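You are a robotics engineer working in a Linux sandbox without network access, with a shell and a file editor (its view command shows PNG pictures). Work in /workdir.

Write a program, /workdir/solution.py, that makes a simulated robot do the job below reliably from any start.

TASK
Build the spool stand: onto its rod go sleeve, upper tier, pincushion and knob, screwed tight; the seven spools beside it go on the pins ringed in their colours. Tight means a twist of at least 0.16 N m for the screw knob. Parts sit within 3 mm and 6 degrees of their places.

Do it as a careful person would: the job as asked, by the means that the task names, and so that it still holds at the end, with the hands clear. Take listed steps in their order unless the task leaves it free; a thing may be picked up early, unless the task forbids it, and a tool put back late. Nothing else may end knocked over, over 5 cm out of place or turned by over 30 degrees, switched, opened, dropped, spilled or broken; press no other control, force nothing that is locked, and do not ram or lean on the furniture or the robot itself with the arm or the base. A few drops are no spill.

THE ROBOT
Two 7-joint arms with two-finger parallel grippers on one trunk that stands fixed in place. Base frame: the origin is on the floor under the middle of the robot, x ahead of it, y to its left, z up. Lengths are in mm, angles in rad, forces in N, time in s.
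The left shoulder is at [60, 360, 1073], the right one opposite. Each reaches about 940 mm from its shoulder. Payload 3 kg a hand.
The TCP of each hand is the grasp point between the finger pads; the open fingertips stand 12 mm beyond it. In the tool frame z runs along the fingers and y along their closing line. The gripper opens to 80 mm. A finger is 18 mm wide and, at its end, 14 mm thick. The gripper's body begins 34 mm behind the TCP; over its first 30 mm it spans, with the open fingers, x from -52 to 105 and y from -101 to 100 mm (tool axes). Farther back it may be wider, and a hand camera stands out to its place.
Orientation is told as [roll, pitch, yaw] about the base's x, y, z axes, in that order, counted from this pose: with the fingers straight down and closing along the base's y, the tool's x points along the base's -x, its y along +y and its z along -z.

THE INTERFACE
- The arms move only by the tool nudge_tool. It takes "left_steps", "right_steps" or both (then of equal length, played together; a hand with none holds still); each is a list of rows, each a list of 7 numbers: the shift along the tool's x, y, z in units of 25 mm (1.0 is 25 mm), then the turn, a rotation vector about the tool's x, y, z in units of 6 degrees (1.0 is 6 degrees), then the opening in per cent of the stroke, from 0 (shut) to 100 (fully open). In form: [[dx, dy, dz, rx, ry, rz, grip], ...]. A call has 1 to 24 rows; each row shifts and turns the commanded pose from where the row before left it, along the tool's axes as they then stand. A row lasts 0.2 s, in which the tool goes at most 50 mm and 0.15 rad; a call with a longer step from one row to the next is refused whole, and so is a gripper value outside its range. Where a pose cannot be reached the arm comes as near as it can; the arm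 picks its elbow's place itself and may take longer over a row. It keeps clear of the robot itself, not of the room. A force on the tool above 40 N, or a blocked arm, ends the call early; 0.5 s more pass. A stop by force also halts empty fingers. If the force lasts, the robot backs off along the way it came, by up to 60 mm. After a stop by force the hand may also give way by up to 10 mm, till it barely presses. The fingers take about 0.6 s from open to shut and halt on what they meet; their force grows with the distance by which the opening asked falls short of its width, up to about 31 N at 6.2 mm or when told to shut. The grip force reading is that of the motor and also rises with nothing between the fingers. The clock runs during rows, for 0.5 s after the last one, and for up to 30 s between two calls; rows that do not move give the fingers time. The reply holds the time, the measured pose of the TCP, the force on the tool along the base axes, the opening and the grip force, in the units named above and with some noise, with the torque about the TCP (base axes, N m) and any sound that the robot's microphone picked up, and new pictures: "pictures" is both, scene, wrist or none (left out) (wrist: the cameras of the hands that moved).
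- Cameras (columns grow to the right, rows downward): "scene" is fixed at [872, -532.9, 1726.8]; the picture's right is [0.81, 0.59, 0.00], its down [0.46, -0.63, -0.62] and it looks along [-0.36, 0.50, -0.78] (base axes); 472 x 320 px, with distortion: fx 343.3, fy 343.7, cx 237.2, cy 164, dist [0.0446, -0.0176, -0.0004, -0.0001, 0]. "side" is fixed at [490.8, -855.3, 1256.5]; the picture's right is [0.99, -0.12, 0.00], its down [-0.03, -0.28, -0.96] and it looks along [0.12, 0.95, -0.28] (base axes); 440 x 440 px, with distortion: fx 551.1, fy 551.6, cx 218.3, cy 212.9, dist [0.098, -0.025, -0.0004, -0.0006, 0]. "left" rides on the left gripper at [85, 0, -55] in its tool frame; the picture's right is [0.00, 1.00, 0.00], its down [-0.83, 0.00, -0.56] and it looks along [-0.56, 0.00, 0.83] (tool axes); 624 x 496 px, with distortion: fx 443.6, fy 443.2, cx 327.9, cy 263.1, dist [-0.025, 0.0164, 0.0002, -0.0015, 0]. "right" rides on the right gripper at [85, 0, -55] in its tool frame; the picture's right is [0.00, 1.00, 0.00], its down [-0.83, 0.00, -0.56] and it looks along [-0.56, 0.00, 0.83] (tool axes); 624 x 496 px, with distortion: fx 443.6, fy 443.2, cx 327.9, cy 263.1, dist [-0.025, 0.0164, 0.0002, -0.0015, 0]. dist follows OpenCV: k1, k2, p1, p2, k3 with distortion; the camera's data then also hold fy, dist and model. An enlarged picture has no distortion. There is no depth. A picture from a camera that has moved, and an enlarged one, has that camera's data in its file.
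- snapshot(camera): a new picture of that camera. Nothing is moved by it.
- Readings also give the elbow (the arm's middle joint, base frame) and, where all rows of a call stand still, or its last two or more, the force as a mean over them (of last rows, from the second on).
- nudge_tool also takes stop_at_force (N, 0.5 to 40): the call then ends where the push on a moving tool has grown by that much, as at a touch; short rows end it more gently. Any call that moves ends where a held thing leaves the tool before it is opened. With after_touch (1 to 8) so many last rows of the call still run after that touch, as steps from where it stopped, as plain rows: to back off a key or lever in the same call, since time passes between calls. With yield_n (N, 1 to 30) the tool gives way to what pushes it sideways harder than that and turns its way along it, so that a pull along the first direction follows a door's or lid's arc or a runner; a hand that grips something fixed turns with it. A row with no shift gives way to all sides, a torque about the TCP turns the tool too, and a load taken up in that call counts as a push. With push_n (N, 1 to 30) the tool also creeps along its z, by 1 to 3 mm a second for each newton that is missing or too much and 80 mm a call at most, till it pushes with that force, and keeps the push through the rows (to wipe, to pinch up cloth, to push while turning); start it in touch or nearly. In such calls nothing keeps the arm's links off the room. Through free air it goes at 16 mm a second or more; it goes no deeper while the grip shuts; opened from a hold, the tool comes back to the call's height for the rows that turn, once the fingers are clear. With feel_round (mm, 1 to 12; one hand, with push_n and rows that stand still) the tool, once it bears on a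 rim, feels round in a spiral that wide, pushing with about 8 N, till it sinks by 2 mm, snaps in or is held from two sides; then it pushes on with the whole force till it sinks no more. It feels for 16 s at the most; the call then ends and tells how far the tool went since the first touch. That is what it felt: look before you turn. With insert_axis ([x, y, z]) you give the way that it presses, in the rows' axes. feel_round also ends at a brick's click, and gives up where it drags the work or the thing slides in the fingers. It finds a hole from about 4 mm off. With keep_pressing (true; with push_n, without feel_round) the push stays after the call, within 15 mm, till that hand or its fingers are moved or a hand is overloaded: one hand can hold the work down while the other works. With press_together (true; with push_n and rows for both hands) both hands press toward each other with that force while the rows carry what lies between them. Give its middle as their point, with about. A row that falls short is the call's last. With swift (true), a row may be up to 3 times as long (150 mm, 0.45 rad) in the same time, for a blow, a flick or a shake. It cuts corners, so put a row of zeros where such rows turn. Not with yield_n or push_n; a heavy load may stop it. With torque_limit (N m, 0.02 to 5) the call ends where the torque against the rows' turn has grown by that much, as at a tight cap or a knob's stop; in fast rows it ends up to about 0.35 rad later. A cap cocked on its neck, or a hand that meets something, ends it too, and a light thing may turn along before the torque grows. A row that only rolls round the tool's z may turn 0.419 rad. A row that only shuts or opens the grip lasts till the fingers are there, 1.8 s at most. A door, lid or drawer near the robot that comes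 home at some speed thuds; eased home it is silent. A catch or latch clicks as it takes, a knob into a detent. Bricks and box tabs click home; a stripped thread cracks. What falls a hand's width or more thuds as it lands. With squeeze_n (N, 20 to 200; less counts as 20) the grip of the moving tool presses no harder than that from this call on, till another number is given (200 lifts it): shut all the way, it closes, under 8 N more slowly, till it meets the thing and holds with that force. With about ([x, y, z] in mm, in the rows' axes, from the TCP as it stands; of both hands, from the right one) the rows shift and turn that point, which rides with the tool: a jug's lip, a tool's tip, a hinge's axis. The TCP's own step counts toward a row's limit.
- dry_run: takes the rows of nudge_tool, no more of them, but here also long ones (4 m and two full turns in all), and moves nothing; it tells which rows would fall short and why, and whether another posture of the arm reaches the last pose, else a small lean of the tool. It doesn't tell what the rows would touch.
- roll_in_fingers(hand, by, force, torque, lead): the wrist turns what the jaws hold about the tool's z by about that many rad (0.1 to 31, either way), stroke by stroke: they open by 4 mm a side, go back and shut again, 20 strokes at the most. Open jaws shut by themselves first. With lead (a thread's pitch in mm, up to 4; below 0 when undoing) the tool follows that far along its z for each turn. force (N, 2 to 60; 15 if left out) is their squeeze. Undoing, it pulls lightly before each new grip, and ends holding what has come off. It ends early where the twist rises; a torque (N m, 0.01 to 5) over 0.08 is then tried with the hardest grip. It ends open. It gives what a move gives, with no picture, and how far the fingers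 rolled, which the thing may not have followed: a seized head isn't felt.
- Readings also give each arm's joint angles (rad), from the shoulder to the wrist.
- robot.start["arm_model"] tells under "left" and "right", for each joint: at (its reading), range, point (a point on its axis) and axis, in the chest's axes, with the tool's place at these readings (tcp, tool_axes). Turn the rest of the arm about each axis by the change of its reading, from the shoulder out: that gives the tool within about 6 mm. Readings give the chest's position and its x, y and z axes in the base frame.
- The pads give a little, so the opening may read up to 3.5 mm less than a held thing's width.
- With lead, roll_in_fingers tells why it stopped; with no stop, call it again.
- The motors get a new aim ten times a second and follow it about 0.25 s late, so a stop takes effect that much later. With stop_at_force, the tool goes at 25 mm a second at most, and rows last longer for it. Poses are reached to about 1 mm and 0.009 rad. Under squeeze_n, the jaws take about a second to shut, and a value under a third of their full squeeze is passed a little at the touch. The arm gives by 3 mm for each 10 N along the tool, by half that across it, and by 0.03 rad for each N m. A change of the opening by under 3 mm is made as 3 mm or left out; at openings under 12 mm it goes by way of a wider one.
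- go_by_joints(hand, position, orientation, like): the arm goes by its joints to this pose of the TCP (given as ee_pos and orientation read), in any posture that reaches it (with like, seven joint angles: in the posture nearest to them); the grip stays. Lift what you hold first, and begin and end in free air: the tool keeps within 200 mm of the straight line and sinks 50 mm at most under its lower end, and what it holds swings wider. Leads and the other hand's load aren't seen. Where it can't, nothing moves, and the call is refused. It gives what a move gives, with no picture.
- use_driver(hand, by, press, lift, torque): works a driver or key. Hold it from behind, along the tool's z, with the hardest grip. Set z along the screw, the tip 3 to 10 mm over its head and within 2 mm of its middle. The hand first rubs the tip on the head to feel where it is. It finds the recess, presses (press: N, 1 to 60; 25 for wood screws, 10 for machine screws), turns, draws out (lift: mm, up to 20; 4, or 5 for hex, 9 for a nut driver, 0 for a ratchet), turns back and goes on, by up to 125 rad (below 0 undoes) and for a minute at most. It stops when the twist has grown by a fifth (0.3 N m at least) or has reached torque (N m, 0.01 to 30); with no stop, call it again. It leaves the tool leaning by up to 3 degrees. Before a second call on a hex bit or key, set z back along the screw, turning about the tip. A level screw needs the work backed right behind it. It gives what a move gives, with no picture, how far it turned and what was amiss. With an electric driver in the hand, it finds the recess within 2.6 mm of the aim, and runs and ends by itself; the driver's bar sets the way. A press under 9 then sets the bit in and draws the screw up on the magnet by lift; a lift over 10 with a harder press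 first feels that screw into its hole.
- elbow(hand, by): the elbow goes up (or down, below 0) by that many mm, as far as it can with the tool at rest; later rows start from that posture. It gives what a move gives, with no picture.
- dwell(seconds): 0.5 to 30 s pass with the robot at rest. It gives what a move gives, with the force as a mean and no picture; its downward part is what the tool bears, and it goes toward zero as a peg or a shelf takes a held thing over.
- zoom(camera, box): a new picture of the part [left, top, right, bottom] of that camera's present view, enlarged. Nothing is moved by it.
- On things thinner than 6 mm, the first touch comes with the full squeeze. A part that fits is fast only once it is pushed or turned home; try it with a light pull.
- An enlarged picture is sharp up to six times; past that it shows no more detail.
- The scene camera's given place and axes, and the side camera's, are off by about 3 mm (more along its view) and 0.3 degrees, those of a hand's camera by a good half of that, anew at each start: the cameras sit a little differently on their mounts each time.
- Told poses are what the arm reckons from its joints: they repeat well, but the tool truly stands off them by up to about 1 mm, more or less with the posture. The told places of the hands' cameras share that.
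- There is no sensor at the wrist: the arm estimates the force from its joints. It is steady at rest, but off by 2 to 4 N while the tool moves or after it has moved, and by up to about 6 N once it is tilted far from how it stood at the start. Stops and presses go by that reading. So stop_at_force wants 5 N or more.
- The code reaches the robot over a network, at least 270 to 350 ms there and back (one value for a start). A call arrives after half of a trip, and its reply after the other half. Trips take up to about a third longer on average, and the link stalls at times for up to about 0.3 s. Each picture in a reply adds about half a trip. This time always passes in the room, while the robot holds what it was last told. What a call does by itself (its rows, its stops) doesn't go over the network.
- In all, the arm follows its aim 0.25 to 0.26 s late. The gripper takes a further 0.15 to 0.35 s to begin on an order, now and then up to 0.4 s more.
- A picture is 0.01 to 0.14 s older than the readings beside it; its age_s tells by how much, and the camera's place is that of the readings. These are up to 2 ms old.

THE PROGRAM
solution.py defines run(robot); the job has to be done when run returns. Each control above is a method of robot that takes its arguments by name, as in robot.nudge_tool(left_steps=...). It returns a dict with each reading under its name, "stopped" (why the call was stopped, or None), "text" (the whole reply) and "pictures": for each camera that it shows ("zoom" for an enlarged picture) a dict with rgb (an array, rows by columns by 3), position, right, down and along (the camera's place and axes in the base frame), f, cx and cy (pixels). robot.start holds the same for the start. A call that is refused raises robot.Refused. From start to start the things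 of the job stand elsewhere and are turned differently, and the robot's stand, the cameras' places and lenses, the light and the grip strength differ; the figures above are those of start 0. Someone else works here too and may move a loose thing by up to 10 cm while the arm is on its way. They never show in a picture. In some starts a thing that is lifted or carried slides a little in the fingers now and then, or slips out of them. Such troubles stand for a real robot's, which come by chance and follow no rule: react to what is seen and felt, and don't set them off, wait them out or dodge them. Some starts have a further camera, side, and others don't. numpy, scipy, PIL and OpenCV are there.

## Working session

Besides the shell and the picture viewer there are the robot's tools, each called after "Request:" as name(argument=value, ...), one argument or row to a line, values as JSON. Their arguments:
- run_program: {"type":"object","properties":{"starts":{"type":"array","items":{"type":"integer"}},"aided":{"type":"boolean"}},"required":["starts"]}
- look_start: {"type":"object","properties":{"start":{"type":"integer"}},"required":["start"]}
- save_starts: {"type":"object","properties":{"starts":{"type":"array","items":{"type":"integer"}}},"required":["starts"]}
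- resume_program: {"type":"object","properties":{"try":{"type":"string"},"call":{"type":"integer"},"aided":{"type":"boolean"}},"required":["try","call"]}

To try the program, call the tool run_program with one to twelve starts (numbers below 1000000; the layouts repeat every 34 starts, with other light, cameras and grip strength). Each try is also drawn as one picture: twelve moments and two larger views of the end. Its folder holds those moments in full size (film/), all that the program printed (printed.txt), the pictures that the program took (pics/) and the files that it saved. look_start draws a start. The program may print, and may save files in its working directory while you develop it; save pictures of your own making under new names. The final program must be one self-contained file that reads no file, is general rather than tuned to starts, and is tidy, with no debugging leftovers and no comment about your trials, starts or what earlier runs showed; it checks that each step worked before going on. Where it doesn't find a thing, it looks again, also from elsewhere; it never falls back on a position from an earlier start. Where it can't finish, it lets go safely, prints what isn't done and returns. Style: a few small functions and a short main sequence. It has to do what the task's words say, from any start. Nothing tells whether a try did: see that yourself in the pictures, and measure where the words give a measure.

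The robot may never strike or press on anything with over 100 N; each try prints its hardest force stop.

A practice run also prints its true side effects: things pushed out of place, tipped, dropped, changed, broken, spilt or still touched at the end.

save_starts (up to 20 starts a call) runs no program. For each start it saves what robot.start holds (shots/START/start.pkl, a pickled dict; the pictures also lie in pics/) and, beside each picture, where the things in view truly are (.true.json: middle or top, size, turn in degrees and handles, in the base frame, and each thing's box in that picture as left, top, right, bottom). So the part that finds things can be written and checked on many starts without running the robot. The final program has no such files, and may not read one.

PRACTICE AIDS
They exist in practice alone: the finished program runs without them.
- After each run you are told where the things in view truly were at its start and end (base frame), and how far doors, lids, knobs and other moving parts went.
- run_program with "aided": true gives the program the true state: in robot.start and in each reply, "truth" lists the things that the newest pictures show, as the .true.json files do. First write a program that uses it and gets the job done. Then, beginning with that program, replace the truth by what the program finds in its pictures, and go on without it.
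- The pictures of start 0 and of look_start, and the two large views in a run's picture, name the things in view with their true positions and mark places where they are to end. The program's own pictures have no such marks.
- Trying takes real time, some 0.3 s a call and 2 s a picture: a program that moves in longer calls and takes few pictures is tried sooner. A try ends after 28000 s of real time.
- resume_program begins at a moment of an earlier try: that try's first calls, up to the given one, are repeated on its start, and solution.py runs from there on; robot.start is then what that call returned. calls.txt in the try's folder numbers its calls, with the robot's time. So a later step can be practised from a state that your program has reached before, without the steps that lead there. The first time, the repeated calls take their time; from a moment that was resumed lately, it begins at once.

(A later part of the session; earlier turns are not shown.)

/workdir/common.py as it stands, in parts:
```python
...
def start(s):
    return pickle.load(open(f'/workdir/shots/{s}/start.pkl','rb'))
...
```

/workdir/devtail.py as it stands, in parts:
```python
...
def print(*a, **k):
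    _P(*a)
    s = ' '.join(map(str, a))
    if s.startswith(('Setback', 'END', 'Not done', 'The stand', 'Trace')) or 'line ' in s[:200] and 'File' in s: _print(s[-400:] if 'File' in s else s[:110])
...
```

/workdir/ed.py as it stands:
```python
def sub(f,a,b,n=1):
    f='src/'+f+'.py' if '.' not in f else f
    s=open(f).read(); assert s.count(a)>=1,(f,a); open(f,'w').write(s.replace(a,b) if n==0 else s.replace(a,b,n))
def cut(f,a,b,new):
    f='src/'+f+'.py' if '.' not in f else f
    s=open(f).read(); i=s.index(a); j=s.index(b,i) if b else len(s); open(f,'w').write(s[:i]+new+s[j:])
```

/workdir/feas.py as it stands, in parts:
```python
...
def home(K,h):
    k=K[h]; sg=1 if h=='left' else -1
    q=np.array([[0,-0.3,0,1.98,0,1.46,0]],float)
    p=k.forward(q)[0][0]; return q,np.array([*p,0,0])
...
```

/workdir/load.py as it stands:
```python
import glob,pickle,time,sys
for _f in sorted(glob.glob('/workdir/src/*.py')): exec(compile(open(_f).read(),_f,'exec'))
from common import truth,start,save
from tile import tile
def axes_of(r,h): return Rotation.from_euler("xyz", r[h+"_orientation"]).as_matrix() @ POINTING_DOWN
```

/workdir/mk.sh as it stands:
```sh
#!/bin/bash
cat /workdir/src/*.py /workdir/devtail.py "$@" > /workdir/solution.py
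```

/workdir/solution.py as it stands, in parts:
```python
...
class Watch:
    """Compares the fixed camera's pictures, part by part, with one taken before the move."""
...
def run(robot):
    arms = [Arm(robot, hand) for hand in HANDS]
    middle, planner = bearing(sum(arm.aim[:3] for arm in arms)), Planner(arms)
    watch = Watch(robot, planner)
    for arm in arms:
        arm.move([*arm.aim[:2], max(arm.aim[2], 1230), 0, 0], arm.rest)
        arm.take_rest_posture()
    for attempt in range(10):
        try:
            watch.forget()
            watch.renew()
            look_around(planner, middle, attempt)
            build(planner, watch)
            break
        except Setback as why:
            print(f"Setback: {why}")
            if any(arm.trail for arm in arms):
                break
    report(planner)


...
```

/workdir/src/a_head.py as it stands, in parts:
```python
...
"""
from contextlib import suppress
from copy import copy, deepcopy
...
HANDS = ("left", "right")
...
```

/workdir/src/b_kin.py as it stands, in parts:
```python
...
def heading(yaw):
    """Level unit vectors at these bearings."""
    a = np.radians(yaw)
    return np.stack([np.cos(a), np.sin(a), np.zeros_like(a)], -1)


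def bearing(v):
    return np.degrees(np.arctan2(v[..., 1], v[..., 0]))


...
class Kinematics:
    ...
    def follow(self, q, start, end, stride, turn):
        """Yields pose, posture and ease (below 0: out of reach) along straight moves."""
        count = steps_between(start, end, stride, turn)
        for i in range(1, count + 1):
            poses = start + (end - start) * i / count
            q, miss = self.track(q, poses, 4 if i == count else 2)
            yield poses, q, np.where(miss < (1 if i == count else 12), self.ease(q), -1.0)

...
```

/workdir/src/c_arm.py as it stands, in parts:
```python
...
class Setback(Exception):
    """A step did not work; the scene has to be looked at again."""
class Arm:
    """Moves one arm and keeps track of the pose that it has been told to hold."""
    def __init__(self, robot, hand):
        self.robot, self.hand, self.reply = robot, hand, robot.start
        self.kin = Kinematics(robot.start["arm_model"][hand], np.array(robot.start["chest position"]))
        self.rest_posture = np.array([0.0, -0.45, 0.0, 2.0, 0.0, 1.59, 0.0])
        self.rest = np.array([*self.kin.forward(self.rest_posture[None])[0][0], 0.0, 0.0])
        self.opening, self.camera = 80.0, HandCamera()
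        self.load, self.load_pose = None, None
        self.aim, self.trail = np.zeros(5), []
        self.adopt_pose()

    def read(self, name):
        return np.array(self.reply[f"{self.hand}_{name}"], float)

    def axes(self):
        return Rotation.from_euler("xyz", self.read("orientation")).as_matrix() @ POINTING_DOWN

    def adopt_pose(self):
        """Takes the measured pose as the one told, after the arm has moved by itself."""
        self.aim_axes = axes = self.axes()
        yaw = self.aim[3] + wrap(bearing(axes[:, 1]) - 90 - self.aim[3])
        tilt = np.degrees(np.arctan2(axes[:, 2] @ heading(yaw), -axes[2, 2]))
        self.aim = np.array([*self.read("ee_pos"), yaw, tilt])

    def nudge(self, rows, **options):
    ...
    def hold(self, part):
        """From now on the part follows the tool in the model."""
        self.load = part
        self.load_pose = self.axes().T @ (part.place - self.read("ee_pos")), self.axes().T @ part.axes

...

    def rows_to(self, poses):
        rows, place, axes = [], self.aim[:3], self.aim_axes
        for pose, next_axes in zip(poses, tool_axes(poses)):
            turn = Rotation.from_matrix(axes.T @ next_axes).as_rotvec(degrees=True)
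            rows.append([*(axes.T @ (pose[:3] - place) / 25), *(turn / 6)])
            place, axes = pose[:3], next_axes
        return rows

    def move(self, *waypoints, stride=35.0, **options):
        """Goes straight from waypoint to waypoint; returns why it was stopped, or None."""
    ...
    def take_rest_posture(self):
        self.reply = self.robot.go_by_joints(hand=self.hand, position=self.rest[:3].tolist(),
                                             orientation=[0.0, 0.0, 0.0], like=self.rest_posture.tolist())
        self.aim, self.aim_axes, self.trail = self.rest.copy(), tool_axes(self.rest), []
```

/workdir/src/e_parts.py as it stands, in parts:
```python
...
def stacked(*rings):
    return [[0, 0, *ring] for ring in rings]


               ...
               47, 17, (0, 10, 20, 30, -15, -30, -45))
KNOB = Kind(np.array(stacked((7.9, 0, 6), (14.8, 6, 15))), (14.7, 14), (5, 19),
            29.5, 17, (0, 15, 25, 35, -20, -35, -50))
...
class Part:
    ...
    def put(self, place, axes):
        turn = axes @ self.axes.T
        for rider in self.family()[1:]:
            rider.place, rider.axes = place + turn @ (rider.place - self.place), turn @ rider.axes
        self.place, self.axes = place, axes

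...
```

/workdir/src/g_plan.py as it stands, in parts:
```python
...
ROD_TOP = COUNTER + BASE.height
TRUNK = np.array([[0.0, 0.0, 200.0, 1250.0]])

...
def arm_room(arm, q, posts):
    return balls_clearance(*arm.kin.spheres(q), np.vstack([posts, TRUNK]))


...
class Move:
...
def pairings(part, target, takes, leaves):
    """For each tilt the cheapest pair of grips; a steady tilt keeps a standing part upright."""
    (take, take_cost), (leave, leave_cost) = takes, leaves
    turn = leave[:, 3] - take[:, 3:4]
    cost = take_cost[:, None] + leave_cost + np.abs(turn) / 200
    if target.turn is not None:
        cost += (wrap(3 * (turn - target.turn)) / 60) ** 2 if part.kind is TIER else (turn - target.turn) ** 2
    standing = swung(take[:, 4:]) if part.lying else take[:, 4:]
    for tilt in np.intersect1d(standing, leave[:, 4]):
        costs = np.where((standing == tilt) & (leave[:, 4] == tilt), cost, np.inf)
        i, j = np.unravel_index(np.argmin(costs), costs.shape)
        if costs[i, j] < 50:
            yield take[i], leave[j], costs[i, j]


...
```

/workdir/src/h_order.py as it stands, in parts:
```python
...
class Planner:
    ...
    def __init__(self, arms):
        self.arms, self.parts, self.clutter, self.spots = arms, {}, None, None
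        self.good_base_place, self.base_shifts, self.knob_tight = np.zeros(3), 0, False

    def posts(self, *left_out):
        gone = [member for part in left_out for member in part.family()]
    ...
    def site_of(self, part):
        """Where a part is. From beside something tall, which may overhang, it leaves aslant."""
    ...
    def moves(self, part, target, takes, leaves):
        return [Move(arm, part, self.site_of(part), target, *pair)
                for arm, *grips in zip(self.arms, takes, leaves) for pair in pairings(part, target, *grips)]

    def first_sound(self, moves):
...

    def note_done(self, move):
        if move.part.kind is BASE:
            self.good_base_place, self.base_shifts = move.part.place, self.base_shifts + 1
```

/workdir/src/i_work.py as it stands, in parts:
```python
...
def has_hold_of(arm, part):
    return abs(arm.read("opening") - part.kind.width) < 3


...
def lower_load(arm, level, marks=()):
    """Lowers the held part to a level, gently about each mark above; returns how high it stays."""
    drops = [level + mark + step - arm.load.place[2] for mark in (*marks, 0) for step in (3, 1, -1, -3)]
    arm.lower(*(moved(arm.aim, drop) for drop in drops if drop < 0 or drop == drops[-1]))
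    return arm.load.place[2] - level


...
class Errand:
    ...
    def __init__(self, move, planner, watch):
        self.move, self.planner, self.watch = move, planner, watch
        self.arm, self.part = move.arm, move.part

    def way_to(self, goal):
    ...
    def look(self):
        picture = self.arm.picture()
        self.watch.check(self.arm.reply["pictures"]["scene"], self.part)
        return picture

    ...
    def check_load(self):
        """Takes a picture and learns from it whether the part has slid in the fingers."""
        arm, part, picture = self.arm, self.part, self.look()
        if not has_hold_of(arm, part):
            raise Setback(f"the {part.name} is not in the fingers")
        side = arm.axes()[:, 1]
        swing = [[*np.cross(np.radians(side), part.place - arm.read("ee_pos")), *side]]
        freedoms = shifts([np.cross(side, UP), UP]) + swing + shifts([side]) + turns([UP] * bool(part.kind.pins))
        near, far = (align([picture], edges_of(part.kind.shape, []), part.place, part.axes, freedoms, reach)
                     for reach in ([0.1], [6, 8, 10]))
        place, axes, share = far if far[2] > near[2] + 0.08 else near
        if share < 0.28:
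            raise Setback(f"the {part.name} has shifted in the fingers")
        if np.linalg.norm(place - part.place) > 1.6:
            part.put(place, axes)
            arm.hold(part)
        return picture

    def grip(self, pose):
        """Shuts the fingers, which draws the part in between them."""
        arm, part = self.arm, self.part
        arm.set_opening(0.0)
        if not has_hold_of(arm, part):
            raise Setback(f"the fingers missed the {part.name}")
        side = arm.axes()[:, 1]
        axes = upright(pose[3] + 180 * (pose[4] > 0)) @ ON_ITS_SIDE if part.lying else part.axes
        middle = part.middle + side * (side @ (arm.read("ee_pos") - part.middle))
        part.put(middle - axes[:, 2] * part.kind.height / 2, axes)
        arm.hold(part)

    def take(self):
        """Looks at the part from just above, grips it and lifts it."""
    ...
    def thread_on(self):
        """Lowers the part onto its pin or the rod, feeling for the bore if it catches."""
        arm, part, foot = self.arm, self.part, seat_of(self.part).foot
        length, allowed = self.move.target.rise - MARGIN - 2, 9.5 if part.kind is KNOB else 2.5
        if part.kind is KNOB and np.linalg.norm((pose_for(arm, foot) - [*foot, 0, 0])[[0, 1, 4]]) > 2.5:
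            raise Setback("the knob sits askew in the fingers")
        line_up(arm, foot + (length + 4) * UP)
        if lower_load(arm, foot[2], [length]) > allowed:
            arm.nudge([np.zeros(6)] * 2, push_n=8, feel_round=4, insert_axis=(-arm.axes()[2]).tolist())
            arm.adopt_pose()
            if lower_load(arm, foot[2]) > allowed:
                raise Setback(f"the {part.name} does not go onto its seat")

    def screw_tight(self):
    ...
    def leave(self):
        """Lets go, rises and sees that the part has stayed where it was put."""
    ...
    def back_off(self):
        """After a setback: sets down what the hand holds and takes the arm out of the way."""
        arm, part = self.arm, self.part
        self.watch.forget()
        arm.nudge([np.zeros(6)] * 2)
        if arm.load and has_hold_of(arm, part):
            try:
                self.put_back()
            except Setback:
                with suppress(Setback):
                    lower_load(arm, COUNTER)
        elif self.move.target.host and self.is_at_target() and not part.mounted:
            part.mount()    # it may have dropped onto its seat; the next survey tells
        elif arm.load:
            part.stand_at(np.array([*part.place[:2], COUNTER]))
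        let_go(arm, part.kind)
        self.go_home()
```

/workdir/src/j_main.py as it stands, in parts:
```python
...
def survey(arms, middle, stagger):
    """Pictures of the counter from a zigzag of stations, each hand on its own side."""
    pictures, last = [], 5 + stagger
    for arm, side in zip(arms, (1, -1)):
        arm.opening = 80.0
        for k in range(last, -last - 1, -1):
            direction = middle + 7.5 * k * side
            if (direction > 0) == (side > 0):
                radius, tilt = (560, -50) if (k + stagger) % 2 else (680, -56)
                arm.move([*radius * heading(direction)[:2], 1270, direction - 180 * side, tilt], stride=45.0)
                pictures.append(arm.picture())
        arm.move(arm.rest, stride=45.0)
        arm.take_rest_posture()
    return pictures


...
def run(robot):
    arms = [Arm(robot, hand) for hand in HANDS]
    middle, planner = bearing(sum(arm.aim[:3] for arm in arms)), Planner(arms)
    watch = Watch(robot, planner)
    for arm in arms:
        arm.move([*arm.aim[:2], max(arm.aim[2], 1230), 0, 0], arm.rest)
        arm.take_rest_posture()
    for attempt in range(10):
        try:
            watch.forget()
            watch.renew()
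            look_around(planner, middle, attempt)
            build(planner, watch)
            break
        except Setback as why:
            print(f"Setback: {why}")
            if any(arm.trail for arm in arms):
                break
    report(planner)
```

```bash
cd /workdir && python - <<'E'
from ed import *
sub('c_arm','np.array([0.0, -0.45, 0.0, 2.0, 0.0, 1.59, 0.0])','np.array([0.0, -1.1, 0.0, 2.4, 0.0, 1.842, 0.0])')
sub('c_arm','''    def rows_to(self, poses):''','''    def can_reach(self, pose):
        way = self.kin.follow(self.read("joint angles")[None], self.aim, np.array([pose]), 45, 10)
        return all(ease > 0.05 for _, _, ease in way)

    def rows_to(self, poses):''')
sub('g_plan','TRUNK = np.array([[0.0, 0.0, 200.0, 1250.0]])','BODY = np.array([[0, 0, 200, 1250], [190, -360, 150, 1560]])    # posts: the trunk, and the right arm at rest')
sub('g_plan','np.vstack([posts, TRUNK])','np.vstack([posts, BODY * [1, arm.kin.side, 1, 1]])')
sub('g_plan','''        if costs[i, j] < 50:
            yield take[i], leave[j], costs[i, j]
''','''        yield take[i], leave[j], costs[i, j]
''')
sub('h_order','''        return [Move(arm, part, self.site_of(part), target, *pair)
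                for arm, *grips in zip(self.arms, takes, leaves) for pair in pairings(part, target, *grips)]
''','''        """The ways from these grips to those; one like a move that has failed costs more."""
        moves = [Move(arm, part, self.site_of(part), target, take, leave,
                      cost + 15 * self.failures[part.name, arm.hand, take[4]])
                 for arm, *grips in zip(self.arms, takes, leaves) for take, leave, cost in pairings(part, target, *grips)]
        return [move for move in moves if move.cost < 50]
''')
sub('h_order','''np.zeros(3), 0, False
''','''np.zeros(3), 0, False
        self.failures = Counter()
''')
sub('h_order','''    def note_done(self, move):
''','''    def note_failed(self, move):
        self.failures[move.part.name, move.arm.hand, move.take[4]] += 1

    def note_done(self, move):
''')
sub('a_head','from contextlib','from collections import Counter\nfrom contextlib')
sub('j_main','''    except Setback:
        for _ in range(3):''','''    except Setback:
        planner.note_failed(move)
        for _ in range(3):''')
cut('j_main','''            if (direction > 0) == (side > 0):''','''        arm.move(arm.rest, stride''','''            radius, tilt = (560, -50) if (k + stagger) % 2 else (680, -56)
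            station = [*radius * heading(direction)[:2], 1270, direction - 180 * side, tilt]
            if (direction > 0) == (side > 0) and arm.can_reach(station):
                arm.move(station, stride=45.0)
                pictures.append(arm.picture())
''')
sub('j_main','for attempt in range(10):','for attempt in range(16):')
sub('e_parts','stacked((7.9, 0, 6), (14.8, 6, 15))','stacked((7.9, 0, 6), (14.8, 6, 6.1), (13.9, 6, 15.8), (12.4, 16.5, 16.5))')
sub('i_work','''        arm, part, picture = self.arm, self.part, self.look()
''','''        arm, part = self.arm, self.part
        arm.load_pose = self.as_gripped
        picture = self.look()
''')
sub('i_work','near[2] + 0.08','near[2] + 0.1')
sub('i_work','''        self.arm, self.part = move.arm, move.part
''','''        self.arm, self.part, self.as_gripped = move.arm, move.part, None
''')
sub('i_work','''        part.put(middle - axes[:, 2] * part.kind.height / 2, axes)
        arm.hold(part)
''','''        part.put(middle - axes[:, 2] * part.kind.height / 2, axes)
        arm.hold(part)
        self.as_gripped = arm.load_pose
''')
sub('i_work','''        if lower_load(arm, foot[2], [length]) > allowed:
            arm.nudge([np.zeros(6)] * 2, push_n=8, feel_round=4, insert_axis=(-arm.axes()[2]).tolist())
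            arm.adopt_pose()
            if lower_load(arm, foot[2]) > allowed:
                raise Setback(f"the {part.name} does not go onto its seat")
''','''        height = lower_load(arm, foot[2], [length])
        if height > allowed and has_hold_of(arm, part):
            arm.nudge([np.zeros(6)] * 2, push_n=8, feel_round=4, insert_axis=(-arm.axes()[2]).tolist())
            arm.adopt_pose()
            height = lower_load(arm, foot[2])
        if height > allowed:
            raise Setback(f"the {part.name} does not go onto its seat")
''')
E
cat > t22.py <<'E'
exec(open('dev.py').read())
import types
for s in range(34):
    st=start(s); robot=types.SimpleNamespace(start=st); arms=[Arm(robot,h) for h in HANDS]; middle=bearing(sum(a.aim[:3] for a in arms))
    if abs(middle)<8 and s>0: continue
    for stagger in (0,1):
        last=5+stagger; line=''
        for arm,side in zip(arms,(1,-1)):
            q=arm.rest_posture; arm.aim=arm.rest; line+=' '+arm.hand[0]+':'
            for k in range(last,-last-1,-1):
                direction=middle+7.5*k*side; radius,tilt=(560,-50) if (k+stagger)%2 else (680,-56)
                station=np.array([*radius*heading(direction)[:2],1270,direction-180*side,tilt])
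                if (direction>0)==(side>0):
                    W=list(arm.kin.follow(q[None],arm.aim,station[None],45,10)); e=min(w[2][0] for w in W); room=min(arm_room(arm,w[1],np.zeros((0,4)))[0] for w in W)
                    line+=' %d(%.1f%s)'%(direction,e,'' if room>20 else '!%d'%room)
                    if e>0.05: q,arm.aim=W[-1][1][0],station
            W=list(arm.kin.follow(q[None],arm.aim,arm.rest[None],45,10)); line+=' home(%.1f)'%min(w[2][0] for w in W)
        print(s,'%.0f'%middle,line)
E
OMP_NUM_THREADS=1 python t22.py
```

```text
0 -0  l: 37(0.5) 29(0.5) 22(0.7) 14(0.7) 7(0.9) home(0.5) r: -37(0.5) -30(0.5) -22(0.6) -15(0.7) -7(0.9) 0(1.0) home(0.5)
0 -0  l: 44(0.4) 37(0.4) 29(0.6) 22(0.6) 14(0.8) 7(0.8) home(0.5) r: -45(0.4) -37(0.4) -30(0.5) -22(0.6) -15(0.8) -7(0.8) 0(1.0) home(0.5)
7 11  l: 48(0.4) 41(0.4) 33(0.5) 26(0.6) 18(0.7) 11(0.8) 3(0.9) home(0.5) r: -26(0.6) -18(0.7) -11(0.8) -3(0.9) home(0.5)
7 11  l: 56(0.3) 48(0.3) 41(0.4) 33(0.5) 26(0.6) 18(0.7) 11(0.8) 3(0.9) home(0.4) r: -33(0.5) -26(0.6) -18(0.7) -11(0.8) -3(0.9) home(0.5)
9 -8  l: 29(0.6) 21(0.6) 14(0.8) 6(0.8) home(0.5) r: -45(0.4) -38(0.4) -30(0.5) -23(0.6) -15(0.8) -8(0.8) 0(1.0) home(0.5)
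9 -8  l: 36(0.5) 29(0.5) 21(0.7) 14(0.7) 6(0.9) home(0.5) r: -53(0.3) -45(0.3) -38(0.4) -30(0.5) -23(0.7) -15(0.7) -8(0.9) 0(1.0) home(0.5)
13 -8  l: 29(0.6) 21(0.6) 14(0.8) 6(0.8) home(0.5) r: -45(0.4) -38(0.4) -30(0.5) -23(0.6) -15(0.8) -8(0.8) 0(1.0) home(0.5)
13 -8  l: 36(0.5) 29(0.5) 21(0.7) 14(0.7) 6(0.9) home(0.5) r: -53(0.3) -45(0.3) -38(0.5) -30(0.5) -23(0.7) -15(0.7) -8(0.9) 0(1.0) home(0.5)
21 34  l: 71(-0.0) 63(0.2) 56(0.2) 48(0.3) 41(0.4) 33(0.5) 26(0.6) 18(0.7) 11(0.8) 3(0.9) home(0.5) r: -3(0.6) home(0.6)
21 34  l: 78(-0.1) 71(-0.1) 63(0.1) 56(0.2) 48(0.3) 41(0.4) 33(0.5) 26(0.6) 18(0.7) 11(0.8) 3(0.9) home(0.4) r: -11(0.6) -3(0.9) home(0.6)
28 -11  l: 26(0.6) 19(0.6) 11(0.8) 4(0.9) home(0.5) r: -48(0.4) -40(0.4) -33(0.5) -25(0.6) -18(0.7) -10(0.8) -3(0.9) home(0.5)
28 -11  l: 34(0.5) 26(0.5) 19(0.7) 11(0.8) 4(0.9) home(0.5) r: -55(0.3) -48(0.3) -40(0.4) -33(0.5) -25(0.6) -18(0.7) -10(0.8) -3(0.9) home(0.4)
30 -18  l: 19(0.6) 11(0.8) 4(0.9) home(0.6) r: -55(0.3) -48(0.3) -40(0.4) -33(0.5) -25(0.6) -18(0.7) -10(0.8) -3(0.9) home(0.4)
30 -18  l: 26(0.6) 19(0.7) 11(0.8) 4(0.9) home(0.5) r: -63(0.1) -55(0.2) -48(0.3) -40(0.4) -33(0.5) -25(0.6) -18(0.7) -10(0.8) -3(0.9) home(0.4)
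```

```bash
cd /workdir && python - <<'E'
from ed import *
sub('j_main','''        arm.move([*arm.aim[:2], max(arm.aim[2], 1230), 0, 0], arm.rest)
        arm.take_rest_posture()
''','''        arm.move([*arm.aim[:2], max(arm.aim[2], 1230), 0, 0])
        arm.picture()    # lets the camera learn its place
        arm.move(arm.rest)
        arm.take_rest_posture()
''')
E
export OMP_NUM_THREADS=1; (timeout 570 python plan_test.py $(seq 0 2 33) > o1.txt 2>&1 &); timeout 570 python plan_test.py $(seq 1 2 33) > o2.txt 2>&1; sleep 20; cat o1.txt o2.txt | sort -n | cut -c1-200
```

```text
0 21s trim0 *purp:L20(2) *knob:L-20(22)
1 19s trim0 *slee:R40(12)
2 14s trim8 whit:L40(17) purp:L10(17)
3 13s trim0
4 15s trim0 *knob:R0(6)
5 66s trim0 *slee:R0(9) *base43:R20(1)
6 20s trim0 *whit:R30(22)
7 14s trim0
8 13s trim0
9 30s trim0 *base43:R20(1)
10 11s trim8
11 12s trim0
12 17s trim0 *knob:R35(9)
13 13s trim0
14 32s trim0 *blue:L0(1) *base43:R20(1) *knob:R35(11)
15 13s trim0
16 28s trim0 *base43:L20(1) *knob:R35(12)
17 13s trim0
18 15s trim0
19 13s trim0
20 16s trim0 *blue:R30(6) slee:R-65(19) *gree:L-70(14)
21 21s trim0 *whit:L10(2) *blue:L-60(21) *slee:L0(12)
22 16s trim0 yell:R-50(16) *gree:L-35(14)
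23g 14s trim0 slee:L-65(16)
24 38s trim0 *base43:L20(1) yell:L-50(16) *knob:R0(6)
25g 18s trim0 *slee:L15(10)
26g 18s trim0 *slee:L-35(26)
27 16s trim0 *blue:R40(25)
28 14s trim0
29 75s trim8 *pinc:L0(1) *blue:L0(3) *base43:L20(1) *knob:R35(15)
30 9s trim0
31 29s trim0 *base43:R20(1) *gree:L40(3)
32g 23s trim0 *base43:L20(1) yell:R45(22) *knob:R0(7)
33g 15s trim0
```

```bash
cd /workdir && python - <<'E'
from ed import *
sub('j_main','''    watch = Watch(robot, planner)
''','''    watch, setbacks = Watch(robot, planner), []
''')
sub('j_main','''            if any(arm.trail for arm in arms):
''','''            setbacks.append(str(why))
            if any(arm.trail for arm in arms) or setbacks[-5:] == [str(why)] * 5:
''')
E
./mk.sh && python -c "import ast;ast.parse(open('solution.py').read())"
```

```text
(no output)
```

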